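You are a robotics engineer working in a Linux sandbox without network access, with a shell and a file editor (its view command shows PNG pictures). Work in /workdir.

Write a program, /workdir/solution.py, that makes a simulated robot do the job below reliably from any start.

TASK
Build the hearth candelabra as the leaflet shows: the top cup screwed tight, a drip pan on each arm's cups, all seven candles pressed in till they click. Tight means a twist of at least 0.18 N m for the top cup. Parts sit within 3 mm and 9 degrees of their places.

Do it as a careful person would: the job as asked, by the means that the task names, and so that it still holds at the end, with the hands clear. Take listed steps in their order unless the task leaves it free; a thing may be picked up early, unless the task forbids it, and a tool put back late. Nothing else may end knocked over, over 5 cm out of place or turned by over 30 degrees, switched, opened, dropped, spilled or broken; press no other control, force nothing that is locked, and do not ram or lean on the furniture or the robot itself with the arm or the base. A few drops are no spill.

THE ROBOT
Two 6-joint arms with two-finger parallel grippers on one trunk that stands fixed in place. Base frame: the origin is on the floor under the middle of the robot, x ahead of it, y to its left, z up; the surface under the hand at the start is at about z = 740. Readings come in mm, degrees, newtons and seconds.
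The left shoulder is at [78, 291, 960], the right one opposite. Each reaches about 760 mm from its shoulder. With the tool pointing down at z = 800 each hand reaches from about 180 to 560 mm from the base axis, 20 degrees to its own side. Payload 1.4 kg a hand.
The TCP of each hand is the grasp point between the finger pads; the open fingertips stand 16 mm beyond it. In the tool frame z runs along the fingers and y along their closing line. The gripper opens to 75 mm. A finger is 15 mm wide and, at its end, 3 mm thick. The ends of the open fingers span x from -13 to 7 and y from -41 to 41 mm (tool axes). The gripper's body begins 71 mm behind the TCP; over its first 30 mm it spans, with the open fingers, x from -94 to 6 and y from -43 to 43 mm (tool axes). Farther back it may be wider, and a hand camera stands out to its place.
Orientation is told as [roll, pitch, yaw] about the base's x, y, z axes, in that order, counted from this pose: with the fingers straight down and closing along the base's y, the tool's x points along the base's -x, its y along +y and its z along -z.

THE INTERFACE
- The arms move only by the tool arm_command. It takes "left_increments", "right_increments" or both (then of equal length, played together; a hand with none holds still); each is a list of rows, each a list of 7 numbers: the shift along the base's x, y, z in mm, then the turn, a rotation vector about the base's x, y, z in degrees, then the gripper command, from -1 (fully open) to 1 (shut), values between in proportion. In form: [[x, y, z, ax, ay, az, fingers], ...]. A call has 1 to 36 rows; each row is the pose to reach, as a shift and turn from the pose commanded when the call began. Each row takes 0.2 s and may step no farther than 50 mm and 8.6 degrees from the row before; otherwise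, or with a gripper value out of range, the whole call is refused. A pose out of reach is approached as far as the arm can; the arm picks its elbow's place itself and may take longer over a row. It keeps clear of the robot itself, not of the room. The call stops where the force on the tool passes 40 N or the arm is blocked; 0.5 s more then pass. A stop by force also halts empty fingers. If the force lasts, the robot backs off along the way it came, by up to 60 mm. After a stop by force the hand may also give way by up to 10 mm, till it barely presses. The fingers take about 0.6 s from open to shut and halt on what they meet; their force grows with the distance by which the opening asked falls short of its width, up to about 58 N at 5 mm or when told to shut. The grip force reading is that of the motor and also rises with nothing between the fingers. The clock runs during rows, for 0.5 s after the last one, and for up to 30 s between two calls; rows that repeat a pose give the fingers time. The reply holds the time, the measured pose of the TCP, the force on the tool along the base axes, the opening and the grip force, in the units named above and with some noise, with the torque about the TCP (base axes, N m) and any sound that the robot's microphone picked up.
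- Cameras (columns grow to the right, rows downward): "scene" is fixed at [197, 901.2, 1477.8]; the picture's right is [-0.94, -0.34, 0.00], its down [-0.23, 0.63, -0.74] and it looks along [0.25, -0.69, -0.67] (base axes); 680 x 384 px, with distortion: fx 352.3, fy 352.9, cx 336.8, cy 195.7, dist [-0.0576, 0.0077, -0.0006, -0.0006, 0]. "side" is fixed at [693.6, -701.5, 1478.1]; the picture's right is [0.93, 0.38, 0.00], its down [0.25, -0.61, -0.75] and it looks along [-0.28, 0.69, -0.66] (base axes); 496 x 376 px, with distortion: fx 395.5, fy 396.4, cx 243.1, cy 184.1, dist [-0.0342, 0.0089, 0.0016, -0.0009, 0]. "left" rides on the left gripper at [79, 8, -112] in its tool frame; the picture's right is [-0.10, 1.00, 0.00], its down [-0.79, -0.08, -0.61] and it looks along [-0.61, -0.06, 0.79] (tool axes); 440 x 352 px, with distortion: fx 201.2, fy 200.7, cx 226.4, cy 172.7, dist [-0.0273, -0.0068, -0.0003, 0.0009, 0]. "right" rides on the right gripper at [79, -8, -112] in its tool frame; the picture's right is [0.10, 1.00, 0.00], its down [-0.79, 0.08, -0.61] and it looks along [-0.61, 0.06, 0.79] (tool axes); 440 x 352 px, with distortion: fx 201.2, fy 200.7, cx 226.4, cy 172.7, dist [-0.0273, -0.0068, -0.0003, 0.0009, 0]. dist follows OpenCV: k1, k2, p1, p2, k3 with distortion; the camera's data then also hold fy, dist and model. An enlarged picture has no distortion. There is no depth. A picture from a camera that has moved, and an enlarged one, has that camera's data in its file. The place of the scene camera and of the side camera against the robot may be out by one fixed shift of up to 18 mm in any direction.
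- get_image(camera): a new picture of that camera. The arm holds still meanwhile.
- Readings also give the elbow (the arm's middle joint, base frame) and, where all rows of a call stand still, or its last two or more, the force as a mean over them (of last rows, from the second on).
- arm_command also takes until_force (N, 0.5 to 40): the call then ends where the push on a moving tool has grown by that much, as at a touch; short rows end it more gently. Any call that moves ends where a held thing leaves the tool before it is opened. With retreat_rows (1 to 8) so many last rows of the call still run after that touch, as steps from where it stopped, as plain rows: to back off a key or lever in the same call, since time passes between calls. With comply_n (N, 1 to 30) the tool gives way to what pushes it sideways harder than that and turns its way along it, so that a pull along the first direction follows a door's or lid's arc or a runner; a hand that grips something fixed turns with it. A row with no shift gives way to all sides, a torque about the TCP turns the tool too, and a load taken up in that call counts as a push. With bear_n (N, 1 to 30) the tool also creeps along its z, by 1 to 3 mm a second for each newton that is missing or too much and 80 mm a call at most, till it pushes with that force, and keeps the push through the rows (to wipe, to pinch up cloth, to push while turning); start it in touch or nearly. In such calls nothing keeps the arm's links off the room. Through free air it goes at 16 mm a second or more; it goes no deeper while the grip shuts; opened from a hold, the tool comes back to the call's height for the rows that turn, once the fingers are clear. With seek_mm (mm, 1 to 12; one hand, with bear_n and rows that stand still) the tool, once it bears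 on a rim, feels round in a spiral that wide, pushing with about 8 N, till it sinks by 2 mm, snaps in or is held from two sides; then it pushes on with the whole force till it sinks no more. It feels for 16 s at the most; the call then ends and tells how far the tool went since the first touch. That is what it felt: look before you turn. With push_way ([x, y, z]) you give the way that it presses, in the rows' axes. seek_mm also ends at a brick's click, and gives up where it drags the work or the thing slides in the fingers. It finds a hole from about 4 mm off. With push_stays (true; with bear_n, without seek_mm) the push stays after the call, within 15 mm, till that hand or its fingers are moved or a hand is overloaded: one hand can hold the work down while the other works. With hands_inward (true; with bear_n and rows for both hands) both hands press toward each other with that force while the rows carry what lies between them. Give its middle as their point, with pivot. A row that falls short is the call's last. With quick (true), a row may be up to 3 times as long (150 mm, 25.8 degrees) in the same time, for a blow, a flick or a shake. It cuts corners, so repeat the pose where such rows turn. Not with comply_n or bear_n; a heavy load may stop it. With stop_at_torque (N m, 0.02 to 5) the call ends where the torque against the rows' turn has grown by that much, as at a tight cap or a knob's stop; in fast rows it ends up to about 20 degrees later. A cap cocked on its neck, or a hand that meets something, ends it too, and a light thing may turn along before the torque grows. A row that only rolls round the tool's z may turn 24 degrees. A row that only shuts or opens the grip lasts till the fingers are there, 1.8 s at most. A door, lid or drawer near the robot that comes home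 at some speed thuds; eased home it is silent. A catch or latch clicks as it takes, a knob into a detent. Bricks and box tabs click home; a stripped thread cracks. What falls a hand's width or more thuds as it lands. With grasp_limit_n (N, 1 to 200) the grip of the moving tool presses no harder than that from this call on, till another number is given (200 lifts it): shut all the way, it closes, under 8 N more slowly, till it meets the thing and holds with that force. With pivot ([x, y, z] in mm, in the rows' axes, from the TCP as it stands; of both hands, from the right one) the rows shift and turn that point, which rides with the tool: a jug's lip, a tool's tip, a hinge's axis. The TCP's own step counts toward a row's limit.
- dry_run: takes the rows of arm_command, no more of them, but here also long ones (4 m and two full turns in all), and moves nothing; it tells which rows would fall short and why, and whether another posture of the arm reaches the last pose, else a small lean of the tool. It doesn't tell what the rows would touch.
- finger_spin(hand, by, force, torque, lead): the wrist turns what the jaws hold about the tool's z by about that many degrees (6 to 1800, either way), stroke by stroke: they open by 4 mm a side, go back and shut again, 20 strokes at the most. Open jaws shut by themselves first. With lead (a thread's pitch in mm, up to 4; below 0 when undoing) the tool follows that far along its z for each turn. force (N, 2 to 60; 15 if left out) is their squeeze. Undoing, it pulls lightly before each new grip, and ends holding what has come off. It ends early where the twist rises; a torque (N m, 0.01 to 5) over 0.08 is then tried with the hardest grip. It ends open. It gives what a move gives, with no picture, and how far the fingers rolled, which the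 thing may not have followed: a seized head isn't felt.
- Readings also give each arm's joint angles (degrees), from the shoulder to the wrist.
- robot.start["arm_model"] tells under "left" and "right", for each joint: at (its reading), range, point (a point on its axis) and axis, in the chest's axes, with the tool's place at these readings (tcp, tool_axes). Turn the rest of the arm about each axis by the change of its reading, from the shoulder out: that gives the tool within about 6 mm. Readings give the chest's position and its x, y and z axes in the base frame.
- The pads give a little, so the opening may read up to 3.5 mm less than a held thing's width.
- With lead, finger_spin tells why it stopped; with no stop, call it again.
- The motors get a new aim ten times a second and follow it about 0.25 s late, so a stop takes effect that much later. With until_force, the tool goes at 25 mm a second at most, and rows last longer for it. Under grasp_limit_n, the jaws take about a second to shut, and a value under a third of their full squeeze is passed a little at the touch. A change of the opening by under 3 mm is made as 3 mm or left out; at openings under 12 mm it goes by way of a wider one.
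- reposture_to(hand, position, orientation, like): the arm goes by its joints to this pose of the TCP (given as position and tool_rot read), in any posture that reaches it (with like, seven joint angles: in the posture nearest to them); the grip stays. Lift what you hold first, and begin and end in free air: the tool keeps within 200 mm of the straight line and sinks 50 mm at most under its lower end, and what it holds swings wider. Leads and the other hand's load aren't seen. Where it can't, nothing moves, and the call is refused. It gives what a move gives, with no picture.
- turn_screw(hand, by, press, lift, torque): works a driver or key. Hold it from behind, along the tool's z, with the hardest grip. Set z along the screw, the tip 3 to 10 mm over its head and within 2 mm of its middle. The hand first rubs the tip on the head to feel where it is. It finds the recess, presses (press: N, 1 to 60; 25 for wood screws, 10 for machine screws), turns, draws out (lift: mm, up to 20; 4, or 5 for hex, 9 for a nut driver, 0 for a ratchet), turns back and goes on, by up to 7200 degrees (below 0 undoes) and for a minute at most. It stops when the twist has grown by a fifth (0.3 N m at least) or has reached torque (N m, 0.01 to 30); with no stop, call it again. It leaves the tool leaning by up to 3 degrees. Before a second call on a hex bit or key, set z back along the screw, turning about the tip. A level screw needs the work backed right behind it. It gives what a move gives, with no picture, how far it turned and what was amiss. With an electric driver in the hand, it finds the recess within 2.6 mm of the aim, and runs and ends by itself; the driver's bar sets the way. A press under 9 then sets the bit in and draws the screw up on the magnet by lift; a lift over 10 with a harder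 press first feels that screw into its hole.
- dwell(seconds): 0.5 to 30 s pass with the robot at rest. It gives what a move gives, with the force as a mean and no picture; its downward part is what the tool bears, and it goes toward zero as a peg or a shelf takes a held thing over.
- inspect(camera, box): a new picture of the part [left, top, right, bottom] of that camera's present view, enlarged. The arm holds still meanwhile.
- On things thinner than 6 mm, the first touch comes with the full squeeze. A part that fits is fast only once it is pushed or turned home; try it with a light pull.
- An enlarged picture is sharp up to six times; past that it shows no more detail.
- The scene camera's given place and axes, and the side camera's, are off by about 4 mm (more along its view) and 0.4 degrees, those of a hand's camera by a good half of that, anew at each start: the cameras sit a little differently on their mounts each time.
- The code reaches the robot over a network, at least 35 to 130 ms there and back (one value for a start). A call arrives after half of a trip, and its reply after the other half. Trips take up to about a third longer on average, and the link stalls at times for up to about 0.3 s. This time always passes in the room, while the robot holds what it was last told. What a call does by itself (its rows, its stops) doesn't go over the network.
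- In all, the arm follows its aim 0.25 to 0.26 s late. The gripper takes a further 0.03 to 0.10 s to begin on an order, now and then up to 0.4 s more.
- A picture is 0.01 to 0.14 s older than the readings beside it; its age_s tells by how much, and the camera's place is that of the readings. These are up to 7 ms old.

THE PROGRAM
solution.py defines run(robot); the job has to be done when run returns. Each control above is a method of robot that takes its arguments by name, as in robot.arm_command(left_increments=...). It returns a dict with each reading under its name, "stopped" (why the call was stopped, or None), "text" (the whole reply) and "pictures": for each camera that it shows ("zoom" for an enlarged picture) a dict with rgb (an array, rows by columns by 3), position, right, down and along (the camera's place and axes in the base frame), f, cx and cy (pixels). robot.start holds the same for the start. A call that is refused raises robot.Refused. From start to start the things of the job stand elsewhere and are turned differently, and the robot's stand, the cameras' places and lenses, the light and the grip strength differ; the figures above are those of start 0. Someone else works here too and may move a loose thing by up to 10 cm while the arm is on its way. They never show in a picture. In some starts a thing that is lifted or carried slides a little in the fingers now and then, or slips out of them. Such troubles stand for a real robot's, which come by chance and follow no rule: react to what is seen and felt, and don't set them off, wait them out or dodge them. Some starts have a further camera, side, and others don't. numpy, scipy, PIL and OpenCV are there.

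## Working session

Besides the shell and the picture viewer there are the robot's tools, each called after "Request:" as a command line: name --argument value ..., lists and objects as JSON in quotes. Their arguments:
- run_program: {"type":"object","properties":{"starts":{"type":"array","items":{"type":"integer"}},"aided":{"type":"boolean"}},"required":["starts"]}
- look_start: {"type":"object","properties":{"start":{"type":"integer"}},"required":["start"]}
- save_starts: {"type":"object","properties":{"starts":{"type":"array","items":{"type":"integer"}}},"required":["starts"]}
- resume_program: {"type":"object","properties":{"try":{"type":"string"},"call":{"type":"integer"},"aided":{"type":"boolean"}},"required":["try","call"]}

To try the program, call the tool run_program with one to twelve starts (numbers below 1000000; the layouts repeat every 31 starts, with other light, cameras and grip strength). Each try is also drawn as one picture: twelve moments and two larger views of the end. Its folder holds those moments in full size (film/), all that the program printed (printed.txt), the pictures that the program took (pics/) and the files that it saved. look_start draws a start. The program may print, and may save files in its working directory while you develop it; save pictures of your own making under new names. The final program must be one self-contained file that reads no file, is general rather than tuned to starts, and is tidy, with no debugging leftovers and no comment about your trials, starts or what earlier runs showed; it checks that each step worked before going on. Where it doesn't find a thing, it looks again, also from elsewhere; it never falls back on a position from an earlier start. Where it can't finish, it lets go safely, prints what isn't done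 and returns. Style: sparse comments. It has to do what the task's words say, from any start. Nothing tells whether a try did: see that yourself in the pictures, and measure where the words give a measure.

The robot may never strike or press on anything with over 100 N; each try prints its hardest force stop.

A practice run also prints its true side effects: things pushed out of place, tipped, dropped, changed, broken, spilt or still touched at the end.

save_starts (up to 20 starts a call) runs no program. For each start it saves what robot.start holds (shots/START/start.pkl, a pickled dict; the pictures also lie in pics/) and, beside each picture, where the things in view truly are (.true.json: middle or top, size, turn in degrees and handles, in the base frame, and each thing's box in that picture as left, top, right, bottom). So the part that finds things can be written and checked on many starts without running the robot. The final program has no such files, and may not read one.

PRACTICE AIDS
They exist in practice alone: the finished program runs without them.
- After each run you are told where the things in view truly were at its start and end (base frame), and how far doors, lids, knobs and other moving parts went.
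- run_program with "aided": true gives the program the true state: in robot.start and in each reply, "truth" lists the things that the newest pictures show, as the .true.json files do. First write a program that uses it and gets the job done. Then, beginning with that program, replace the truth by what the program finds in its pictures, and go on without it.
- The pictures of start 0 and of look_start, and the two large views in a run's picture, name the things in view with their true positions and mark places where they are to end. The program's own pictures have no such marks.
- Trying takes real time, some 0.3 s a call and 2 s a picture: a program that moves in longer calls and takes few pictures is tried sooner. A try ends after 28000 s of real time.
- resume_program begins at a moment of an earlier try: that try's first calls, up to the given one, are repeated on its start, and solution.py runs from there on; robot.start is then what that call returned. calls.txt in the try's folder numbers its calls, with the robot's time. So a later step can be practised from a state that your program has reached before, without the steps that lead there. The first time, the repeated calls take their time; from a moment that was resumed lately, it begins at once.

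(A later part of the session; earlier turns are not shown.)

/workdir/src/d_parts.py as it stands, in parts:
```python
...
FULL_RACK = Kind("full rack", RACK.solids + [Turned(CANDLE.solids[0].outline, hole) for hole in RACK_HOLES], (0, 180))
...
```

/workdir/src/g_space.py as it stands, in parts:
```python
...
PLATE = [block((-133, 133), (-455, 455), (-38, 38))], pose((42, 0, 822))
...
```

Request:
run_program --starts '[81,82,83,84,85,86,87,91,92,68,80,66]' --aided true

```text
start 81: the program ran to its end; ended at 1859 s after 949 calls; force stops 0; side effects: none; picture: runs/029_start81/film.png
truly, at the start (base frame, mm): candelabra foot middle [462.0, 41.0, 827.0], turned 119.0 degrees; brass sleeve middle [306.0, 145.0, 754.0], turned 102.0 degrees; long iron arm middle [458.0, 356.0, 760.0], turned 1.0 degrees; brass sleeve middle [627.0, 49.0, 754.0], turned -97.0 degrees; medium iron arm middle [366.0, 246.0, 760.0], turned -22.0 degrees; brass sleeve middle [332.0, -66.0, 754.0], turned -112.0 degrees; short iron arm middle [376.0, 532.0, 760.0], turned 147.0 degrees; drip pan middle [291.0, 69.0, 745.0], turned 11.0 degrees; drip pan middle [317.0, -153.0, 745.0], turned 104.0 degrees; drip pan middle [352.0, -359.0, 745.0], turned 82.0 degrees; drip pan middle [424.0, -193.0, 745.0], turned -94.0 degrees; drip pan middle [473.0, -464.0, 745.0], turned 138.0 degrees; drip pan middle [330.0, -534.0, 745.0], turned -129.0 degrees; top cup middle [598.0, 160.0, 756.0], turned 91.0 degrees; dinner candle middle [554.0, -142.0, 794.0], turned -111.0 degrees; dinner candle middle [536.0, -191.0, 794.0], turned -111.0 degrees
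truly, at the end (base frame, mm): candelabra foot middle [352.0, 40.0, 827.0], turned 105.0 degrees; brass sleeve middle [352.0, 40.0, 790.0], turned 3.0 degrees; long iron arm middle [352.0, 40.0, 824.0], turned -75.0 degrees; brass sleeve middle [353.0, 39.0, 874.0], turned -113.0 degrees; medium iron arm middle [352.0, 39.0, 866.0], turned -15.0 degrees; brass sleeve middle [352.0, 40.0, 832.0], turned 73.0 degrees; short iron arm middle [352.0, 40.0, 908.0], turned -136.0 degrees; drip pan middle [317.0, 170.0, 825.0], turned 116.0 degrees; drip pan middle [453.0, 13.0, 867.0], turned 159.0 degrees; drip pan middle [251.0, 67.0, 867.0], turned -150.0 degrees; drip pan middle [407.0, 93.0, 909.0], turned -61.0 degrees; drip pan middle [387.0, -90.0, 825.0], turned -138.0 degrees; drip pan middle [299.0, -12.0, 909.0], turned -38.0 degrees; top cup middle [352.0, 40.0, 922.0], turned -68.0 degrees; dinner candle middle [299.0, -13.0, 954.0], turned -64.0 degrees; dinner candle middle [251.0, 67.0, 912.0], turned -40.0 degrees
The candelabra is built.
calls 949 real 2615 cpu 97

start 82: the program ran to its end; ended at 1813 s after 901 calls; force stops 0; side effects: none; picture: runs/029_start82/film.png
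truly, at the start (base frame, mm): candelabra foot middle [554.0, 115.0, 827.0], turned -94.0 degrees; brass sleeve middle [340.0, 414.0, 754.0], turned 120.0 degrees; long iron arm middle [459.0, 311.0, 760.0], turned 0.0 degrees; brass sleeve middle [388.0, 73.0, 754.0], turned 176.0 degrees; medium iron arm middle [516.0, 238.0, 760.0], turned -7.0 degrees; brass sleeve middle [302.0, 35.0, 754.0], turned 5.0 degrees; short iron arm middle [475.0, 394.0, 760.0], turned 2.0 degrees; drip pan middle [324.0, -169.0, 745.0], turned 104.0 degrees; drip pan middle [383.0, -6.0, 745.0], turned 52.0 degrees; drip pan middle [363.0, -337.0, 745.0], turned 1.0 degrees; drip pan middle [429.0, -261.0, 745.0], turned 92.0 degrees; drip pan middle [572.0, -81.0, 745.0], turned 151.0 degrees; drip pan middle [560.0, -465.0, 745.0], turned 44.0 degrees; top cup middle [523.0, 492.0, 756.0], turned 109.0 degrees; dinner candle middle [513.0, -212.0, 794.0], turned -84.0 degrees; dinner candle middle [519.0, -264.0, 794.0], turned -84.0 degrees
truly, at the end (base frame, mm): candelabra foot middle [322.0, 21.0, 827.0], turned -121.0 degrees; brass sleeve middle [322.0, 20.0, 790.0], turned -73.0 degrees; long iron arm middle [322.0, 21.0, 824.0], turned -121.0 degrees; brass sleeve middle [321.0, 21.0, 832.0], turned -30.0 degrees; medium iron arm middle [322.0, 21.0, 866.0], turned -61.0 degrees; brass sleeve middle [322.0, 21.0, 874.0], turned -74.0 degrees; short iron arm middle [322.0, 21.0, 908.0], turned -1.0 degrees; drip pan middle [392.0, 136.0, 825.0], turned -174.0 degrees; drip pan middle [251.0, -95.0, 825.0], turned 14.0 degrees; drip pan middle [271.0, 113.0, 867.0], turned 167.0 degrees; drip pan middle [373.0, -71.0, 867.0], turned -17.0 degrees; drip pan middle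 [396.0, 19.0, 909.0], turned 176.0 degrees; drip pan middle [247.0, 22.0, 909.0], turned 113.0 degrees; top cup middle [322.0, 21.0, 922.0], turned 21.0 degrees; dinner candle middle [252.0, -95.0, 870.0], turned -122.0 degrees; dinner candle middle [397.0, 20.0, 954.0], turned -39.0 degrees
The candelabra is built.
calls 901 real 2499 cpu 87

start 83: the program ran to its end; ended at 1808 s after 897 calls; force stops 0; side effects: none; picture: runs/029_start83/film.png
truly, at the start (base frame, mm): candelabra foot middle [403.0, -140.0, 827.0], turned -91.0 degrees; brass sleeve middle [285.0, 126.0, 754.0], turned -27.0 degrees; long iron arm middle [484.0, 270.0, 760.0], turned 176.0 degrees; brass sleeve middle [269.0, 33.0, 754.0], turned 12.0 degrees; medium iron arm middle [499.0, 32.0, 760.0], turned 150.0 degrees; brass sleeve middle [493.0, 204.0, 754.0], turned -170.0 degrees; short iron arm middle [399.0, 422.0, 760.0], turned -135.0 degrees; drip pan middle [305.0, -333.0, 745.0], turned -75.0 degrees; drip pan middle [258.0, -95.0, 745.0], turned 127.0 degrees; drip pan middle [223.0, -408.0, 745.0], turned 13.0 degrees; drip pan middle [401.0, -408.0, 745.0], turned -83.0 degrees; drip pan middle [490.0, -528.0, 745.0], turned 96.0 degrees; drip pan middle [530.0, -184.0, 745.0], turned -19.0 degrees; top cup middle [327.0, -9.0, 756.0], turned -63.0 degrees; dinner candle middle [474.0, -269.0, 794.0], turned -87.0 degrees; dinner candle middle [476.0, -321.0, 794.0], turned -87.0 degrees
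truly, at the end (base frame, mm): candelabra foot middle [322.0, -14.0, 827.0], turned -30.0 degrees; brass sleeve middle [323.0, -14.0, 790.0], turned 98.0 degrees; long iron arm middle [322.0, -15.0, 824.0], turned 90.0 degrees; brass sleeve middle [322.0, -15.0, 832.0], turned 114.0 degrees; medium iron arm middle [322.0, -14.0, 866.0], turned 150.0 degrees; brass sleeve middle [322.0, -15.0, 874.0], turned -108.0 degrees; short iron arm middle [322.0, -15.0, 908.0], turned -151.0 degrees; drip pan middle [413.0, -67.0, 867.0], turned -93.0 degrees; drip pan middle [321.0, -150.0, 825.0], turned 119.0 degrees; drip pan middle [388.0, 21.0, 909.0], turned -17.0 degrees; drip pan middle [256.0, -51.0, 909.0], turned 77.0 degrees; drip pan middle [323.0, 120.0, 825.0], turned -176.0 degrees; drip pan middle [231.0, 38.0, 867.0], turned 32.0 degrees; top cup middle [322.0, -14.0, 922.0], turned 101.0 degrees; dinner candle middle [323.0, 120.0, 870.0], turned -28.0 degrees; dinner candle middle [388.0, 21.0, 954.0], turned -46.0 degrees
The candelabra is built.
calls 897 real 2525 cpu 97

start 84: the program ran to its end; ended at 2016 s after 988 calls; force stops 0; side effects: none; picture: runs/029_start84/film.png
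truly, at the start (base frame, mm): candelabra foot middle [345.0, 197.0, 827.0], turned -90.0 degrees; brass sleeve middle [520.0, 137.0, 754.0], turned -156.0 degrees; long iron arm middle [446.0, 477.0, 760.0], turned 5.0 degrees; brass sleeve middle [483.0, 25.0, 754.0], turned -163.0 degrees; medium iron arm middle [448.0, 407.0, 760.0], turned 0.0 degrees; brass sleeve middle [338.0, 622.0, 754.0], turned -80.0 degrees; short iron arm middle [546.0, 604.0, 760.0], turned 11.0 degrees; drip pan middle [372.0, 45.0, 745.0], turned 16.0 degrees; drip pan middle [427.0, -298.0, 745.0], turned 40.0 degrees; drip pan middle [385.0, -63.0, 745.0], turned -119.0 degrees; drip pan middle [327.0, -147.0, 745.0], turned -18.0 degrees; drip pan middle [628.0, 56.0, 745.0], turned -165.0 degrees; drip pan middle [336.0, -333.0, 745.0], turned -31.0 degrees; top cup middle [633.0, 354.0, 756.0], turned -41.0 degrees; dinner candle middle [509.0, -36.0, 794.0], turned -93.0 degrees; dinner candle middle [506.0, -88.0, 794.0], turned -93.0 degrees
truly, at the end (base frame, mm): candelabra foot middle [320.0, 43.0, 827.0], turned -121.0 degrees; long iron arm middle [320.0, 43.0, 824.0], turned -121.0 degrees; brass sleeve middle [320.0, 44.0, 832.0], turned 175.0 degrees; medium iron arm middle [320.0, 43.0, 866.0], turned -62.0 degrees; brass sleeve middle [320.0, 44.0, 874.0], turned -83.0 degrees; short iron arm middle [320.0, 43.0, 908.0], turned -2.0 degrees; drip pan middle [391.0, 158.0, 825.0], turned 54.0 degrees; drip pan middle [371.0, -49.0, 867.0], turned 7.0 degrees; drip pan middle [249.0, -72.0, 825.0], turned -169.0 degrees; drip pan middle [270.0, 136.0, 867.0], turned -6.0 degrees; drip pan middle [396.0, 41.0, 909.0], turned -175.0 degrees; drip pan middle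 [246.0, 46.0, 909.0], turned 16.0 degrees; top cup middle [320.0, 43.0, 922.0], turned 74.0 degrees; dinner candle middle [391.0, 158.0, 870.0], turned -49.0 degrees; dinner candle middle [245.0, 46.0, 954.0], turned -64.0 degrees; dinner candle middle [370.0, -49.0, 912.0], turned -74.0 degrees
The candelabra is built.
calls 988 real 2677 cpu 96

start 85: the program ran to its end; ended at 1784 s after 874 calls; force stops 0; side effects: none; picture: runs/029_start85/film.png
truly, at the start (base frame, mm): candelabra foot middle [463.0, 99.0, 827.0], turned -91.0 degrees; brass sleeve middle [271.0, 114.0, 754.0], turned 169.0 degrees; long iron arm middle [460.0, 430.0, 760.0], turned 0.0 degrees; brass sleeve middle [628.0, 178.0, 754.0], turned 87.0 degrees; medium iron arm middle [557.0, 364.0, 760.0], turned 179.0 degrees; brass sleeve middle [545.0, 266.0, 754.0], turned -104.0 degrees; short iron arm middle [401.0, 574.0, 760.0], turned -6.0 degrees; drip pan middle [306.0, -207.0, 745.0], turned 124.0 degrees; drip pan middle [470.0, -18.0, 745.0], turned -87.0 degrees; drip pan middle [366.0, -309.0, 745.0], turned 52.0 degrees; drip pan middle [363.0, -33.0, 745.0], turned -72.0 degrees; drip pan middle [467.0, -202.0, 745.0], turned -122.0 degrees; drip pan middle [561.0, -368.0, 745.0], turned -79.0 degrees; top cup middle [364.0, 313.0, 756.0], turned -110.0 degrees; dinner candle middle [564.0, -97.0, 794.0], turned -97.0 degrees; dinner candle middle [558.0, -149.0, 794.0], turned -97.0 degrees
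truly, at the end (base frame, mm): candelabra foot middle [333.0, 47.0, 827.0], turned -120.0 degrees; brass sleeve middle [333.0, 47.0, 790.0], turned 59.0 degrees; long iron arm middle [333.0, 47.0, 824.0], turned 60.0 degrees; brass sleeve middle [333.0, 47.0, 874.0], turned 53.0 degrees; medium iron arm middle [333.0, 47.0, 866.0], turned 120.0 degrees; brass sleeve middle [333.0, 48.0, 832.0], turned 38.0 degrees; short iron arm middle [333.0, 47.0, 908.0], turned 0.0 degrees; drip pan middle [386.0, -43.0, 867.0], turned 86.0 degrees; drip pan middle [401.0, 164.0, 825.0], turned -149.0 degrees; drip pan middle [264.0, -70.0, 825.0], turned 63.0 degrees; drip pan middle [280.0, 139.0, 867.0], turned -62.0 degrees; drip pan middle [407.0, 47.0, 909.0], turned -162.0 degrees; drip pan middle [258.0, 47.0, 909.0], turned -44.0 degrees; top cup middle [333.0, 47.0, 922.0], turned 73.0 degrees; dinner candle middle [258.0, 47.0, 954.0], turned -62.0 degrees; dinner candle middle [386.0, -44.0, 912.0], turned -72.0 degrees
The candelabra is built.
calls 874 real 2473 cpu 88

start 86: the program ran to its end; ended at 1804 s after 885 calls; force stops 0; side effects: none; picture: runs/029_start86/film.png
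truly, at the start (base frame, mm): candelabra foot middle [534.0, 208.0, 827.0], turned -77.0 degrees; brass sleeve middle [310.0, 197.0, 754.0], turned -84.0 degrees; long iron arm middle [413.0, 468.0, 760.0], turned 0.0 degrees; brass sleeve middle [337.0, 307.0, 754.0], turned -18.0 degrees; medium iron arm middle [373.0, 361.0, 760.0], turned 1.0 degrees; brass sleeve middle [555.0, 45.0, 754.0], turned -163.0 degrees; short iron arm middle [479.0, 634.0, 760.0], turned -131.0 degrees; drip pan middle [475.0, 46.0, 745.0], turned 56.0 degrees; drip pan middle [362.0, -210.0, 745.0], turned 129.0 degrees; drip pan middle [308.0, -338.0, 745.0], turned -114.0 degrees; drip pan middle [609.0, -43.0, 745.0], turned 173.0 degrees; drip pan middle [378.0, 73.0, 745.0], turned 3.0 degrees; drip pan middle [401.0, -299.0, 745.0], turned -3.0 degrees; top cup middle [395.0, 141.0, 756.0], turned 1.0 degrees; dinner candle middle [481.0, -63.0, 794.0], turned -91.0 degrees; dinner candle middle [479.0, -115.0, 794.0], turned -91.0 degrees
truly, at the end (base frame, mm): candelabra foot middle [310.0, 20.0, 827.0], turned -120.0 degrees; brass sleeve middle [309.0, 21.0, 832.0], turned 109.0 degrees; long iron arm middle [310.0, 20.0, 824.0], turned -120.0 degrees; brass sleeve middle [310.0, 21.0, 790.0], turned -162.0 degrees; medium iron arm middle [310.0, 20.0, 866.0], turned -60.0 degrees; brass sleeve middle [309.0, 21.0, 874.0], turned 175.0 degrees; short iron arm middle [309.0, 20.0, 908.0], turned 179.0 degrees; drip pan middle [234.0, 21.0, 909.0], turned 43.0 degrees; drip pan middle [257.0, 110.0, 867.0], turned -159.0 degrees; drip pan middle [241.0, -97.0, 825.0], turned -90.0 degrees; drip pan middle [385.0, 20.0, 909.0], turned -162.0 degrees; drip pan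 middle [378.0, 136.0, 825.0], turned 53.0 degrees; drip pan middle [363.0, -70.0, 867.0], turned 9.0 degrees; top cup middle [310.0, 20.0, 922.0], turned -56.0 degrees; dinner candle middle [362.0, -71.0, 912.0], turned 154.0 degrees; dinner candle middle [310.0, 20.0, 969.0], turned -72.0 degrees
The candelabra is built.
calls 885 real 2514 cpu 92

start 87: the program ran to its end; ended at 1997 s after 976 calls; force stops 0; side effects: none; picture: runs/029_start87/film.png
truly, at the start (base frame, mm): candelabra foot middle [485.0, 88.0, 827.0], turned 160.0 degrees; brass sleeve middle [357.0, 17.0, 754.0], turned -102.0 degrees; long iron arm middle [426.0, 388.0, 760.0], turned 8.0 degrees; brass sleeve middle [650.0, 77.0, 754.0], turned -42.0 degrees; medium iron arm middle [545.0, 286.0, 760.0], turned 178.0 degrees; brass sleeve middle [666.0, -16.0, 754.0], turned -106.0 degrees; short iron arm middle [374.0, 506.0, 760.0], turned 179.0 degrees; drip pan middle [288.0, 168.0, 745.0], turned 105.0 degrees; drip pan middle [384.0, -76.0, 745.0], turned -151.0 degrees; drip pan middle [298.0, -60.0, 745.0], turned 163.0 degrees; drip pan middle [302.0, -415.0, 745.0], turned 96.0 degrees; drip pan middle [431.0, -297.0, 745.0], turned -130.0 degrees; drip pan middle [390.0, -171.0, 745.0], turned 52.0 degrees; top cup middle [593.0, -107.0, 756.0], turned 88.0 degrees; dinner candle middle [524.0, -196.0, 794.0], turned -68.0 degrees; dinner candle middle [543.0, -244.0, 794.0], turned -68.0 degrees
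truly, at the end (base frame, mm): candelabra foot middle [337.0, 23.0, 827.0], turned 135.0 degrees; brass sleeve middle [337.0, 22.0, 790.0], turned -6.0 degrees; long iron arm middle [337.0, 23.0, 824.0], turned 76.0 degrees; brass sleeve middle [337.0, 22.0, 832.0], turned -60.0 degrees; medium iron arm middle [337.0, 23.0, 866.0], turned 135.0 degrees; brass sleeve middle [337.0, 23.0, 874.0], turned -57.0 degrees; short iron arm middle [337.0, 23.0, 908.0], turned -165.0 degrees; drip pan middle [410.0, 41.0, 909.0], turned 83.0 degrees; drip pan middle [369.0, 153.0, 825.0], turned -117.0 degrees; drip pan middle [263.0, 97.0, 867.0], turned -109.0 degrees; drip pan middle [303.0, -109.0, 825.0], turned 148.0 degrees; drip pan middle [264.0, 3.0, 909.0], turned -128.0 degrees; drip pan middle [410.0, -52.0, 867.0], turned 58.0 degrees; top cup middle [337.0, 23.0, 922.0], turned -139.0 degrees; dinner candle middle [263.0, 97.0, 912.0], turned -23.0 degrees; dinner candle middle [303.0, -108.0, 870.0], turned 40.0 degrees
The candelabra is built.
calls 976 real 2691 cpu 98

start 91: the program ran to its end; ended at 1978 s after 948 calls; force stops 0; side effects: none; picture: runs/029_start91/film.png
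truly, at the start (base frame, mm): candelabra foot middle [459.0, -1.0, 827.0], turned 92.0 degrees; brass sleeve middle [601.0, 125.0, 754.0], turned -87.0 degrees; long iron arm middle [397.0, 323.0, 760.0], turned 176.0 degrees; brass sleeve middle [588.0, 247.0, 754.0], turned 50.0 degrees; medium iron arm middle [399.0, 209.0, 760.0], turned -3.0 degrees; brass sleeve middle [335.0, -41.0, 754.0], turned 78.0 degrees; short iron arm middle [354.0, 461.0, 760.0], turned -104.0 degrees; drip pan middle [334.0, -285.0, 745.0], turned 31.0 degrees; drip pan middle [322.0, -455.0, 745.0], turned 50.0 degrees; drip pan middle [555.0, -452.0, 745.0], turned -132.0 degrees; drip pan middle [323.0, -121.0, 745.0], turned -24.0 degrees; drip pan middle [428.0, -128.0, 745.0], turned 26.0 degrees; drip pan middle [686.0, -247.0, 745.0], turned -115.0 degrees; top cup middle [343.0, 19.0, 756.0], turned 63.0 degrees; dinner candle middle [474.0, -210.0, 794.0], turned -90.0 degrees; dinner candle middle [474.0, -262.0, 794.0], turned -90.0 degrees
truly, at the end (base frame, mm): candelabra foot middle [348.0, 37.0, 827.0], turned 75.0 degrees; brass sleeve middle [348.0, 37.0, 874.0], turned 34.0 degrees; long iron arm middle [348.0, 37.0, 824.0], turned 135.0 degrees; brass sleeve middle [349.0, 37.0, 832.0], turned 163.0 degrees; medium iron arm middle [348.0, 37.0, 866.0], turned 14.0 degrees; brass sleeve middle [348.0, 37.0, 790.0], turned -14.0 degrees; short iron arm middle [348.0, 37.0, 908.0], turned 74.0 degrees; drip pan middle [253.0, 133.0, 825.0], turned -171.0 degrees; drip pan middle [246.0, 12.0, 867.0], turned 158.0 degrees; drip pan middle [450.0, 64.0, 867.0], turned -70.0 degrees; drip pan middle [443.0, -59.0, 825.0], turned -104.0 degrees; drip pan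 middle [369.0, 110.0, 909.0], turned 0.0 degrees; drip pan middle [328.0, -34.0, 909.0], turned -104.0 degrees; top cup middle [348.0, 37.0, 922.0], turned 86.0 degrees; dinner candle middle [369.0, 109.0, 954.0], turned -57.0 degrees; dinner candle middle [254.0, 133.0, 870.0], turned -32.0 degrees
The candelabra is built.
calls 948 real 2671 cpu 103

start 92: the program ran to its end; ended at 2058 s after 1022 calls; force stops 0; side effects: none; picture: runs/029_start92/film.png
truly, at the start (base frame, mm): candelabra foot middle [558.0, -88.0, 827.0], turned 20.0 degrees; brass sleeve middle [419.0, 70.0, 754.0], turned 165.0 degrees; long iron arm middle [485.0, 283.0, 760.0], turned 3.0 degrees; brass sleeve middle [373.0, 28.0, 754.0], turned -169.0 degrees; medium iron arm middle [406.0, 216.0, 760.0], turned -1.0 degrees; brass sleeve middle [579.0, 89.0, 754.0], turned -130.0 degrees; short iron arm middle [468.0, 454.0, 760.0], turned 27.0 degrees; drip pan middle [319.0, -245.0, 745.0], turned 144.0 degrees; drip pan middle [346.0, -160.0, 745.0], turned -165.0 degrees; drip pan middle [431.0, -228.0, 745.0], turned -62.0 degrees; drip pan middle [355.0, -65.0, 745.0], turned -72.0 degrees; drip pan middle [416.0, -326.0, 745.0], turned -73.0 degrees; drip pan middle [525.0, -555.0, 745.0], turned -54.0 degrees; top cup middle [330.0, 79.0, 756.0], turned -8.0 degrees; dinner candle middle [535.0, -289.0, 794.0], turned -89.0 degrees; dinner candle middle [536.0, -341.0, 794.0], turned -89.0 degrees
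truly, at the end (base frame, mm): candelabra foot middle [331.0, 24.0, 827.0], turned 0.0 degrees; brass sleeve middle [331.0, 24.0, 832.0], turned -159.0 degrees; long iron arm middle [331.0, 24.0, 824.0], turned -120.0 degrees; brass sleeve middle [331.0, 24.0, 790.0], turned 0.0 degrees; medium iron arm middle [331.0, 24.0, 866.0], turned -61.0 degrees; brass sleeve middle [331.0, 23.0, 874.0], turned -152.0 degrees; short iron arm middle [331.0, 24.0, 908.0], turned -1.0 degrees; drip pan middle [383.0, -67.0, 867.0], turned 123.0 degrees; drip pan middle [400.0, 141.0, 825.0], turned -94.0 degrees; drip pan middle [256.0, 25.0, 909.0], turned -60.0 degrees; drip pan middle [262.0, -93.0, 825.0], turned -92.0 degrees; drip pan middle [279.0, 114.0, 867.0], turned 10.0 degrees; drip pan middle [406.0, 23.0, 909.0], turned 15.0 degrees; top cup middle [331.0, 24.0, 922.0], turned -1.0 degrees; dinner candle middle [263.0, -93.0, 870.0], turned -118.0 degrees; dinner candle middle [383.0, -68.0, 912.0], turned -49.0 degrees
The candelabra is built.
calls 1022 real 2704 cpu 115

start 68: the program ran to its end; ended at 1868 s after 923 calls; force stops 0; side effects: none; picture: runs/029_start68/film.png
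truly, at the start (base frame, mm): candelabra foot middle [399.0, -104.0, 827.0], turned 2.0 degrees; brass sleeve middle [228.0, -133.0, 754.0], turned -9.0 degrees; long iron arm middle [339.0, 286.0, 760.0], turned 10.0 degrees; brass sleeve middle [266.0, -41.0, 754.0], turned 84.0 degrees; medium iron arm middle [336.0, 168.0, 760.0], turned -8.0 degrees; brass sleeve middle [541.0, -16.0, 754.0], turned 69.0 degrees; short iron arm middle [370.0, 468.0, 760.0], turned 113.0 degrees; drip pan middle [315.0, -453.0, 745.0], turned -55.0 degrees; drip pan middle [401.0, -544.0, 745.0], turned 88.0 degrees; drip pan middle [221.0, -325.0, 745.0], turned -6.0 degrees; drip pan middle [200.0, -406.0, 745.0], turned 83.0 degrees; drip pan middle [537.0, -118.0, 745.0], turned 178.0 degrees; drip pan middle [621.0, -306.0, 745.0], turned -168.0 degrees; top cup middle [487.0, 53.0, 756.0], turned -175.0 degrees; dinner candle middle [420.0, -262.0, 794.0], turned -90.0 degrees; dinner candle middle [421.0, -314.0, 794.0], turned -90.0 degrees
truly, at the end (base frame, mm): candelabra foot middle [312.0, -16.0, 827.0], turned 60.0 degrees; brass sleeve middle [312.0, -16.0, 790.0], turned 73.0 degrees; long iron arm middle [312.0, -16.0, 824.0], turned 61.0 degrees; brass sleeve middle [313.0, -16.0, 874.0], turned 149.0 degrees; medium iron arm middle [312.0, -16.0, 866.0], turned 120.0 degrees; brass sleeve middle [312.0, -16.0, 832.0], turned 92.0 degrees; short iron arm middle [312.0, -17.0, 908.0], turned 0.0 degrees; drip pan middle [246.0, -133.0, 825.0], turned -5.0 degrees; drip pan middle [260.0, 75.0, 867.0], turned -117.0 degrees; drip pan middle [365.0, -107.0, 867.0], turned -19.0 degrees; drip pan middle [387.0, -17.0, 909.0], turned 9.0 degrees; drip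 pan middle [379.0, 101.0, 825.0], turned -166.0 degrees; drip pan middle [237.0, -17.0, 909.0], turned 100.0 degrees; top cup middle [312.0, -16.0, 922.0], turned -84.0 degrees; dinner candle middle [259.0, 74.0, 912.0], turned -34.0 degrees; dinner candle middle [379.0, 101.0, 870.0], turned -35.0 degrees
The candelabra is built.
calls 923 real 2538 cpu 98

start 80: the program ran to its end; ended at 1962 s after 925 calls; force stops 0; side effects: none; picture: runs/029_start80/film.png
truly, at the start (base frame, mm): candelabra foot middle [537.0, 73.0, 827.0], turned 66.0 degrees; brass sleeve middle [427.0, 434.0, 754.0], turned 33.0 degrees; long iron arm middle [394.0, 380.0, 760.0], turned -1.0 degrees; brass sleeve middle [316.0, 205.0, 754.0], turned -159.0 degrees; medium iron arm middle [514.0, 240.0, 760.0], turned -8.0 degrees; brass sleeve middle [243.0, 107.0, 754.0], turned 24.0 degrees; short iron arm middle [480.0, 565.0, 760.0], turned 14.0 degrees; drip pan middle [279.0, -13.0, 745.0], turned -14.0 degrees; drip pan middle [472.0, -77.0, 745.0], turned -107.0 degrees; drip pan middle [286.0, -239.0, 745.0], turned 124.0 degrees; drip pan middle [401.0, -169.0, 745.0], turned -141.0 degrees; drip pan middle [371.0, -50.0, 745.0], turned -168.0 degrees; drip pan middle [270.0, -114.0, 745.0], turned 50.0 degrees; top cup middle [327.0, 85.0, 756.0], turned 14.0 degrees; dinner candle middle [536.0, -164.0, 794.0], turned -95.0 degrees; dinner candle middle [531.0, -216.0, 794.0], turned -95.0 degrees
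truly, at the end (base frame, mm): candelabra foot middle [320.0, 23.0, 827.0], turned 60.0 degrees; brass sleeve middle [320.0, 23.0, 874.0], turned -31.0 degrees; long iron arm middle [320.0, 23.0, 824.0], turned 60.0 degrees; brass sleeve middle [320.0, 23.0, 790.0], turned 88.0 degrees; medium iron arm middle [320.0, 23.0, 866.0], turned -60.0 degrees; brass sleeve middle [320.0, 23.0, 832.0], turned -54.0 degrees; short iron arm middle [320.0, 23.0, 908.0], turned -1.0 degrees; drip pan middle [245.0, 24.0, 909.0], turned -16.0 degrees; drip pan middle [388.0, 140.0, 825.0], turned -157.0 degrees; drip pan middle [394.0, 22.0, 909.0], turned 125.0 degrees; drip pan middle [267.0, 114.0, 867.0], turned -9.0 degrees; drip pan middle [372.0, -67.0, 867.0], turned 143.0 degrees; drip pan middle [252.0, -94.0, 825.0], turned 21.0 degrees; top cup middle [320.0, 23.0, 922.0], turned 114.0 degrees; dinner candle middle [372.0, -68.0, 912.0], turned -132.0 degrees; dinner candle middle [268.0, 114.0, 912.0], turned -37.0 degrees
The candelabra is built.
calls 925 real 2584 cpu 104

start 66: the program ran to its end; ended at 1857 s after 923 calls; force stops 1, the hardest at 48 N; side effects: none; picture: runs/029_start66/film.png
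truly, at the start (base frame, mm): candelabra foot middle [454.0, 17.0, 827.0], turned -89.0 degrees; brass sleeve middle [505.0, 131.0, 754.0], turned -19.0 degrees; long iron arm middle [500.0, 338.0, 760.0], turned 176.0 degrees; brass sleeve middle [347.0, 148.0, 754.0], turned 80.0 degrees; medium iron arm middle [420.0, 260.0, 760.0], turned -2.0 degrees; brass sleeve middle [579.0, 5.0, 754.0], turned 86.0 degrees; short iron arm middle [426.0, 480.0, 760.0], turned -109.0 degrees; drip pan middle [278.0, -185.0, 745.0], turned 113.0 degrees; drip pan middle [293.0, -6.0, 745.0], turned -142.0 degrees; drip pan middle [357.0, -334.0, 745.0], turned 8.0 degrees; drip pan middle [480.0, -110.0, 745.0], turned -62.0 degrees; drip pan middle [488.0, -489.0, 745.0], turned 57.0 degrees; drip pan middle [265.0, -343.0, 745.0], turned -112.0 degrees; top cup middle [400.0, 187.0, 756.0], turned 96.0 degrees; dinner candle middle [482.0, -204.0, 794.0], turned -94.0 degrees; dinner candle middle [479.0, -256.0, 794.0], turned -94.0 degrees
truly, at the end (base frame, mm): candelabra foot middle [319.0, -13.0, 827.0], turned -119.0 degrees; brass sleeve middle [319.0, -13.0, 832.0], turned -38.0 degrees; long iron arm middle [320.0, -13.0, 824.0], turned -120.0 degrees; brass sleeve middle [320.0, -13.0, 790.0], turned 177.0 degrees; medium iron arm middle [319.0, -13.0, 866.0], turned -60.0 degrees; brass sleeve middle [319.0, -12.0, 874.0], turned 121.0 degrees; short iron arm middle [320.0, -13.0, 908.0], turned 180.0 degrees; drip pan middle [244.0, -13.0, 909.0], turned 87.0 degrees; drip pan middle [372.0, -103.0, 867.0], turned 150.0 degrees; drip pan middle [386.0, 104.0, 825.0], turned 44.0 degrees; drip pan middle [253.0, -130.0, 825.0], turned -81.0 degrees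; drip pan middle [266.0, 78.0, 867.0], turned -178.0 degrees; drip pan middle [394.0, -13.0, 909.0], turned -124.0 degrees; top cup middle [319.0, -13.0, 922.0], turned -11.0 degrees; dinner candle middle [319.0, -13.0, 969.0], turned -48.0 degrees; dinner candle middle [245.0, -12.0, 954.0], turned -48.0 degrees
The candelabra is built.
calls 923 real 2564 cpu 97
```

```bash
cd /workdir
cp -r src tmp/src_029; for r in runs/029_start*; do echo "== $r gated $(grep -c GATED $r/notes.txt)"; grep -h "TROUBLE\|STOP arm_command [^t]" $r/notes.txt | grep -v "twist\|torque" | cut -c1-130 | head -14; done
```

```text
== runs/029_start66 gated 0
[247 453s] STOP arm_command stopped in row 26 (left hand): the force on the tool passed its limit at 48 N (the readings are from a
[247 453s] TROUBLE the left arm was stopped: stopped in row 26 (left hand): the force on the tool passed its limit at 48 N (the re
== runs/029_start68 gated 0
[248 483s] STOP arm_command stopped in row 6 (left hand): the held thing left the tool; the commanded pose is now the measured one
[248 483s] TROUBLE the sleeve slipped out of the fingers
[323 649s] STOP arm_command stopped in row 10 (left hand): the held thing left the tool; the commanded pose is now the measured on
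[323 649s] TROUBLE the sleeve slipped out of the fingers
[364 732s] STOP arm_command stopped in row 6 (left hand): the held thing left the tool; the commanded pose is now the measured one
[364 732s] TROUBLE the short arm slipped out of the fingers
== runs/029_start80 gated 0
[130 232s] TROUBLE something is in the hand's way
[136 246s] TROUBLE something is in the hand's way
[191 375s] STOP arm_command stopped in row 4 (right hand): the held thing left the tool; the commanded pose is now the measured on
[191 375s] TROUBLE the drip pan slipped out of the fingers
[352 751s] STOP arm_command stopped in row 8 (left hand): the held thing left the tool; the commanded pose is now the measured one
[352 751s] TROUBLE the sleeve slipped out of the fingers
== runs/029_start81 gated 0
[225 426s] STOP arm_command stopped in row 6 (left hand): the held thing left the tool; the commanded pose is now the measured one
[225 426s] TROUBLE the medium arm slipped out of the fingers
== runs/029_start82 gated 0
[167 314s] STOP arm_command stopped in row 8 (left hand): the held thing left the tool; the commanded pose is now the measured one
[167 314s] TROUBLE the sleeve slipped out of the fingers
== runs/029_start83 gated 0
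== runs/029_start84 gated 0
[173 312s] STOP arm_command stopped in row 11 (left hand): the held thing left the tool; the commanded pose is now the measured on
[173 312s] TROUBLE the sleeve slipped out of the fingers
[543 1114s] STOP arm_command stopped in row 9 (left hand): the held thing left the tool; the commanded pose is now the measured on
[543 1114s] TROUBLE the drip pan slipped out of the fingers
[637 1312s] STOP arm_command stopped in row 10 (right hand): the held thing left the tool; the commanded pose is now the measured 
[637 1312s] TROUBLE the drip pan slipped out of the fingers
[649 1330s] STOP arm_command stopped in row 9 (right hand): the held thing left the tool; the commanded pose is now the measured o
[649 1330s] TROUBLE the drip pan slipped out of the fingers
== runs/029_start85 gated 0
== runs/029_start86 gated 0
[275 541s] TROUBLE something is in the hand's way
[596 1234s] TROUBLE something is in the hand's way
== runs/029_start87 gated 1
[564 1175s] TROUBLE a pose is out of reach
== runs/029_start91 gated 0
== runs/029_start92 gated 0
[210 353s] TROUBLE the foot has moved
[309 586s] STOP arm_command stopped in row 9 (left hand): the held thing left the tool; the commanded pose is now the measured one
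[309 586s] TROUBLE the long arm slipped out of the fingers
[729 1469s] STOP arm_command stopped in row 12 (right hand): the held thing left the tool; the commanded pose is now the measured 
[729 1469s] TROUBLE the drip pan slipped out of the fingers
```

```bash
cd /workdir && cat > tmp/nn.sh <<'EOF'
#!/bin/bash
# nn.sh RUN from to
awk -F'[][ ]' -v a=$2 -v b=$3 '$2>=a && $2<=b' /workdir/runs/$1/notes.txt | grep -v resync | cut -c1-${4:-150}
EOF
chmod +x tmp/nn.sh; tmp/nn.sh 029_start66 234 252; echo; tmp/nn.sh 029_start80 124 142; echo; tmp/nn.sh 029_start86 268 277;echo; tmp/nn.sh 029_start86 590 597; echo; tmp/nn.sh 029_start87 552 568
```

```text
[234 424s]     travel l [336.  12. 946.] err [-0.6  1.2  0.2  0.4  0.  -0.1] F [ 0. -0. -5.]
[235 426s]     slide l [309.  29. 951.] err [ 0.3  0.4 -0.6  0.2  0.2  0.1] F [ 2. -0. -3.]
[236 426s]   fit long arm* sup 0.76 n 356 d [ 0.   0.  -0.1  0.   0.   0. ] sd [0.4 0.6 0.8 1.  0.7 0.6]
[237 426s]   fit foot sup 0.84 n 482 d [-0.5 -1.   0.2 -0.2  0.1 -0.1] sd [2.1 1.9 1.5 0.4 0.4 1. ]
[237 426s]   aim [-25.85  17.64  12.16   0.73   0.17   0.11] [0.45 0.45 0.74 0.4  0.38 0.6 ]
[238 428s]     slide l [336.  12. 946.] err [-1.2  0.1  4.1  0.1 -0.6 -0.1] F [-1.  1. -3.]
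[239 432s]     settle l [336.  12. 938.] err [ 0.6  1.4  0.5  0.5 -0.2 -0. ] F [-0.  0. -4.]
[240 432s]   fit long arm* sup 0.75 n 356 d [ 0.  0. -0.  0. -0. -0.] sd [0.4 0.6 0.8 1.  0.7 0.6]
[241 432s]   fit foot sup 0.91 n 296 d [ 1.   0.8  0.4 -0.  -0.   0.1] sd [1.7 1.4 1.3 0.3 0.3 0.6]
[241 432s]   aim [-0.22  0.74 -0.2   0.52 -0.2  -0.18] [0.33 0.33 0.72 0.39 0.37 0.62]
[242 436s]     slide l [336.  12. 922.] err [-0.8  0.8  0.6  0.3 -0.2 -0.1] F [-1.  1. -3.]
[242 436s]   stage 164.00 [  0.38   1.14 164.36]
[243 439s]     slide l [336.  12. 901.] err [-2.9  1.4 15.5 -1.2  1.1  0.4] F [1. 2. 3.]
[244 443s]     settle l [336.  12. 901.] err [-2.8  1.  15.6 -1.6  0.4  0. ] F [-1.  3.  1.]
[244 443s]   stage 143.00 [ -1.07   2.79 159.53]
[245 445s]     slide l [336.  16. 921.] err [ 0.4 -2.3 -2.1 -0.  -0.4 -0.4] F [-1.  0. -4.]
[245 445s]   stage 164.00 [  0.73  -1.39 161.79]
[246 448s]     slide l [336.  16. 900.] err [-0.2 -2.7  3.6 -0.3 -0.5 -0.5] F [-0.  0.  0.]
[246 448s]   stage 143.00 [  0.06  -0.99 146.64]
[247 453s] STOP arm_command stopped in row 26 (left hand): the force on the tool passed its limit at 48 N (the readings are from after the stop); the 
[247 453s] TROUBLE the left arm was stopped: stopped in row 26 (left hand): the force on the tool passed its limit at 48 N (the readings are from afte
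[249 456s]     fingers l 28.00 w 27.80
[250 458s]     slide l [335.  10. 944.] err [  1.1  -0.7 -11.2   0.6   0.7  -0.1] F [ 1. -0. -0.]
[251 458s]   fit long arm sup 0.85 n 313 d [-0.1 -0.3  2.  -0.5  0.4  0.2] sd [5.1 4.8 3.6 1.3 1.3 2.4]
[251 458s]   seated long arm [-0.    0.    0.02] 1.00
[251 458s] FIT sleeve 2 [505.16 125.82 754.  ] left -1.03 0.25

[124 214s]     travel r [ 250. -520.  990.] err [ 3.7 -3.5  5.1 -1.1 -0.9 -0.2] F [1. 0. 0.]
[126 222s]     travel l [320.  82. 802.] err [10.6  7.4 12.9 -0.7 -1.2  1.5] F [0. 2. 0.]
[127 222s]   fit top cup sup 0.62 n 491 d [-2.2 -1.7  2.  -0.1  0.5 -0.2] sd [3.3 2.8 1.6 0.4 0.4 1.6]
[128 224s]     slide l [320.  81. 794.] err [10.3  7.7 13.1 -0.6 -1.4  1.8] F [-3.  2.  1.]
[130 232s]     settle l [320.  81. 794.] err [ 4.2  4.1 11.4 -0.3 -0.5  0.9] F [-1.  1.  3.]
[130 232s] TROUBLE something is in the hand's way
[131 234s]     fingers l 47.00 w 47.00
[132 236s]     slide l [324.  85. 846.] err [ 2.3 -0.9 -6.7 -0.1 -0.3  0. ] F [ 2. -1. -1.]
[132 236s] SITES [(3.5, array([320.,  20.]), 60), (3.6, array([335.,  40.]), 60), (3.7, array([320.,  40.]), 60)]
[132 236s] MOVE top cup [323.33  81.43 755.71] to [300.   540.   744.19] left -6.25 3.36
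[134 244s]     travel l [320.  81. 802.] err [ 4.6 -0.2 15.5 -0.7 -1.6  0.2] F [-2.  1.  2.]
[135 244s]   fit top cup sup 0.63 n 421 d [-0.4  0.8  0.6 -0.1  0.5  0.1] sd [5.2 4.9 3.1 0.5 0.6 1.9]
[136 246s]     slide l [320.  81. 794.] err [10.5 -4.3 18.9 -1.4 -3.4  0.1] F [-2.  0.  2.]
[136 246s] TROUBLE something is in the hand's way
[137 247s]     fingers l 47.00 w 47.00
[138 249s]     slide l [331.  77. 853.] err [ 1.5 -0.1 -8.3  0.1  0.4  0.1] F [ 4. -2. -1.]
[138 249s] SITES [(3.5, array([320.,  20.]), 60), (3.6, array([335.,  40.]), 60), (3.7, array([320.,  40.]), 60)]
[138 249s] MOVE top cup [324.11  81.7  755.71] to [300.   540.   744.19] left -7.73 4.00
[140 258s]     travel l [320.  81. 803.] err [-0.3 -0.8  0.9 -0.8 -0.2 -0.1] F [-2.  0. -0.]
[141 258s]   fit top cup sup 0.66 n 359 d [ 0.3  0.3  0.8 -0.   0.   0.1] sd [5.2 4.9 3.2 0.6 0.7 1.9]
[142 260s]     slide l [320.  81. 795.] err [ 3.3 -2.7  2.  -0.7 -0.8 -0.2] F [-0. -0. -0.]

[268 521s]   fit sleeve sup 0.78 n 365 d [ 0.9  0.2  0.4 -0.2 -0.1  0. ] sd [1.6 1.7 1.4 1.2 1.2 2.1]
[268 521s]   seated sleeve 3 [ 0.11 -0.06  0.03] 1.00
[268 521s] SNAP 268 
[268 521s] FIT short arm [473.6  633.62 759.99] left -1.23 0.84
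[271 531s]     travel l [489. 651. 804.] err [ 1.7  0.9  6.2  0.6 -0.7 -0.3] F [-2. -1. -1.]
[272 531s]   fit short arm sup 0.74 n 456 d [-0.4  2.7  1.5  0.2 -0.1  0.2] sd [3.4 2.8 1.8 0.3 0.3 1.6]
[273 533s]     slide l [489. 653. 796.] err [ 3.4  0.1  4.9  0.5 -0.4 -0.2] F [4. 2. 0.]
[275 541s]     settle l [489. 653. 796.] err [-3.3 -3.4 -9.3 -0.8  0.7 -0.1] F [-0. -0. -0.]
[275 541s] TROUBLE something is in the hand's way
[275 541s] FIT short arm [473.08 634.92 760.  ] left -2.27 0.84
[277 544s]     travel l [489. 653. 804.] err [ 1.3  1.2  2.   0.  -0.2 -0. ] F [1. 0. 0.]

[590 1215s]   fit drip pan sup 0.88 n 787 d [-0.  -0.6  0.5 -0.1 -0.2 -0. ] sd [1.2 1.5 1.2 1.3 1.3 2. ]
[590 1215s]   seated drip pan on the short arm [-0.1  -0.1   0.06] 1.00
[590 1215s] SNAP 590 
[590 1215s] FIT drip pan on the short arm [603.35 -43.   744.98] left -3.73 2.78
[592 1224s]     travel l [601. -36. 797.] err [ 0.9 -3.8  9.4 -0.3 -0.5  0.3] F [-2.  2. -0.]
[593 1224s]   fit drip pan sup 0.71 n 925 d [ 1.6  0.1  1.6 -0.5 -0.3 -0. ] sd [ 4.4  4.4  2.2  0.3  0.4 17.1]
[594 1226s]     slide l [602. -35. 789.] err [-0.8 -1.6  4.5 -0.1 -0.1  0.1] F [ 3. -1. -1.]
[596 1234s]     settle l [602. -35. 789.] err [ -3.8   1.5 -11.6   0.5   1.2   0. ] F [ 3. -2. -1.]
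[596 1234s] TROUBLE something is in the hand's way
[597 1236s]     fingers l 68.00 w 68.30

[552 1153s]   fit drip pan sup 0.73 n 1170 d [-0.1 -0.1  0.  -0.1  0.1  0. ] sd [0.5 0.6 0.7 0.9 0.8 1.7]
[553 1153s]   fit long arm sup 0.81 n 931 d [-0.2 -1.4 -1.8 -0.2  0.1 -0.1] sd [0.9 1.  0.9 0.3 0.2 0.3]
[553 1153s]   aim [ 1.15  2.92  2.98  0.7  -0.29 -0.  ] [0.29 0.36 0.42 0.29 0.29 1.75]
[554 1158s]     settle r [366. 149. 872.] err [ 0.4  0.3  0.4 -0.  -0.  -0.1] F [ 1.  2. -0.]
[555 1158s]   fit drip pan sup 0.74 n 1170 d [ 0.1  0.1  0.   0.1 -0.1 -0. ] sd [0.5 0.6 0.7 0.9 0.8 1.8]
[556 1158s]   fit long arm sup 0.81 n 941 d [ 1.5  1.3  1.9  0.4  0.1 -0.1] sd [0.8 1.  1.1 0.2 0.2 0.2]
[556 1158s]   aim [-0.87 -0.84 -1.51 -0.28  0.15 -0.03] [0.28 0.36 0.43 0.28 0.28 1.82]
[558 1167s]     settle r [366. 149. 872.] err [-1.2 -2.8 -2.9 -0.6  0.4 -0.1] F [-1. -3. -1.]
[559 1167s]   fit drip pan sup 0.75 n 1170 d [-0.  0. -0. -0.  0. -0.] sd [0.5 0.6 0.7 0.9 0.8 1.9]
[560 1167s]   fit long arm sup 0.82 n 935 d [-0.1  0.2  0.5  0.1  0.2  0. ] sd [1.2 1.2 1.4 0.3 0.2 0.2]
[560 1167s]   aim [-1.23 -3.17 -3.42 -0.68  0.33 -0.11] [0.29 0.36 0.44 0.28 0.28 1.89]
[562 1175s]     settle r [366. 149. 872.] err [ 1.1  1.3  0.9  0.4 -0.2 -0. ] F [-2. -3. -2.]
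[563 1175s]   fit drip pan sup 0.71 n 1195 d [ 0.  -0.   0.   2.6 -2.8 -0. ] sd [0.5 0.6 0.7 0.9 0.8 1.9]
[564 1175s]   fit long arm sup 0.81 n 845 d [-0.9 -0.9 -1.1 -0.1  0.4 -0. ] sd [1.  1.2 1.5 0.3 0.2 0.2]
[564 1175s]   aim [ 2.19  2.39  2.14  3.05 -2.96 -0.26] [0.29 0.37 0.44 0.29 0.29 1.91]
[564 1175s] TROUBLE a pose is out of reach
[565 1178s]     slide r [368. 151. 914.] err [ 4.3  0.5 -2.6  1.1 -1.1  0.2] F [-3. -4. -2.]
[566 1178s]   fit drip pan sup 0.76 n 1157 d [ 0.   0.  -0.   0.2 -0.2 -0. ] sd [0.5 0.6 0.7 0.9 0.8 2. ]
[568 1184s]     travel r [391. 271. 785.] err [-0.8  2.5  6.9  0.9 -0.2  0.5] F [-1. -4. -1.]
```

```bash
cd /workdir && cat > tmp/st.py <<'EOF'
import re,glob,numpy as np
np.set_printoptions(precision=1,suppress=True,linewidth=170)
rows=[]
for r in glob.glob('runs/02[89]*'):
    prev=0
    for l in open(r+'/notes.txt'):
        n=re.match(r'\[(\d+)',l)
        m=re.match(r'\[(\d+) \d+s\]\s+(settle|slide) (.) \[(.*?)\] err \[(.*?)\]',l)
        if m:
            p=np.array(m[4].split(),float); e=np.array(m[5].split(),float); s=1 if m[3]=='l' else -1
            rows.append((m[2]=='settle',np.hypot(p[0]-60,p[1]-300*s),p[2],np.linalg.norm(e[:3]),e[2],int(m[1])-prev))
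        if n: prev=int(n[1])
R=np.array(rows)
for st in (1,0):
  for a,b in ((0,300),(300,380),(380,450),(450,520),(520,580),(580,800)):
    k=(R[:,0]==st)&(R[:,1]>=a)&(R[:,1]<b)&((R[:,2]<800)|(st==1))
    print('settle' if st else 'slide',a,b,k.sum(),'norm pct',np.percentile(R[k,3],[50,80,95,99,100]),'z',np.percentile(R[k,4],[1,5,50,95,99]))
EOF
python3 tmp/st.py
```

```text
settle 0 300 109 norm pct [1.2 1.7 2.7 3.7 4.1] z [-1.8 -1.3  0.   1.5  2.3]
settle 300 380 495 norm pct [ 1.4  2.6  4.4  9.2 15.8] z [-3.1 -1.9  0.1  3.3  9.1]
settle 380 450 632 norm pct [ 1.7  3.   4.8  8.4 68.5] z [-4.1 -2.5  0.2  4.1  8.3]
settle 450 520 438 norm pct [ 1.8  3.5  6.7 67.6 78.5] z [-63.1  -5.1  -0.1   4.3   7. ]
settle 520 580 201 norm pct [ 2.   3.8  7.3 12.2 13.1] z [-9.3 -5.2  0.1  5.4  7.6]
settle 580 800 47 norm pct [ 2.6  4.4  9.6 11.3 12.3] z [-10.2  -6.5   0.5   7.6   8.4]
slide 0 300 148 norm pct [2.7 3.8 5.  5.9 6.2] z [-2.3 -1.7  0.1  1.8  2.8]
slide 300 380 605 norm pct [ 2.3  3.4  5.4  7.4 43.7] z [-3.  -1.6  1.1  3.8  5.3]
slide 380 450 189 norm pct [ 3.2  4.4  6.5  8.3 68.3] z [-6.7 -4.7  2.4  5.2  6.5]
slide 450 520 142 norm pct [ 4.9  6.5  8.8 10.4 10.5] z [-8.8 -7.3  3.3  6.8  8.5]
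slide 520 580 105 norm pct [ 6.   8.6 11.8 13.4 13.6] z [-11.4  -8.4   5.    9.9  11.9]
slide 580 800 47 norm pct [ 6.9 10.7 15.1 19.  21. ] z [-16.8  -7.9   6.3  12.8  14.1]
```

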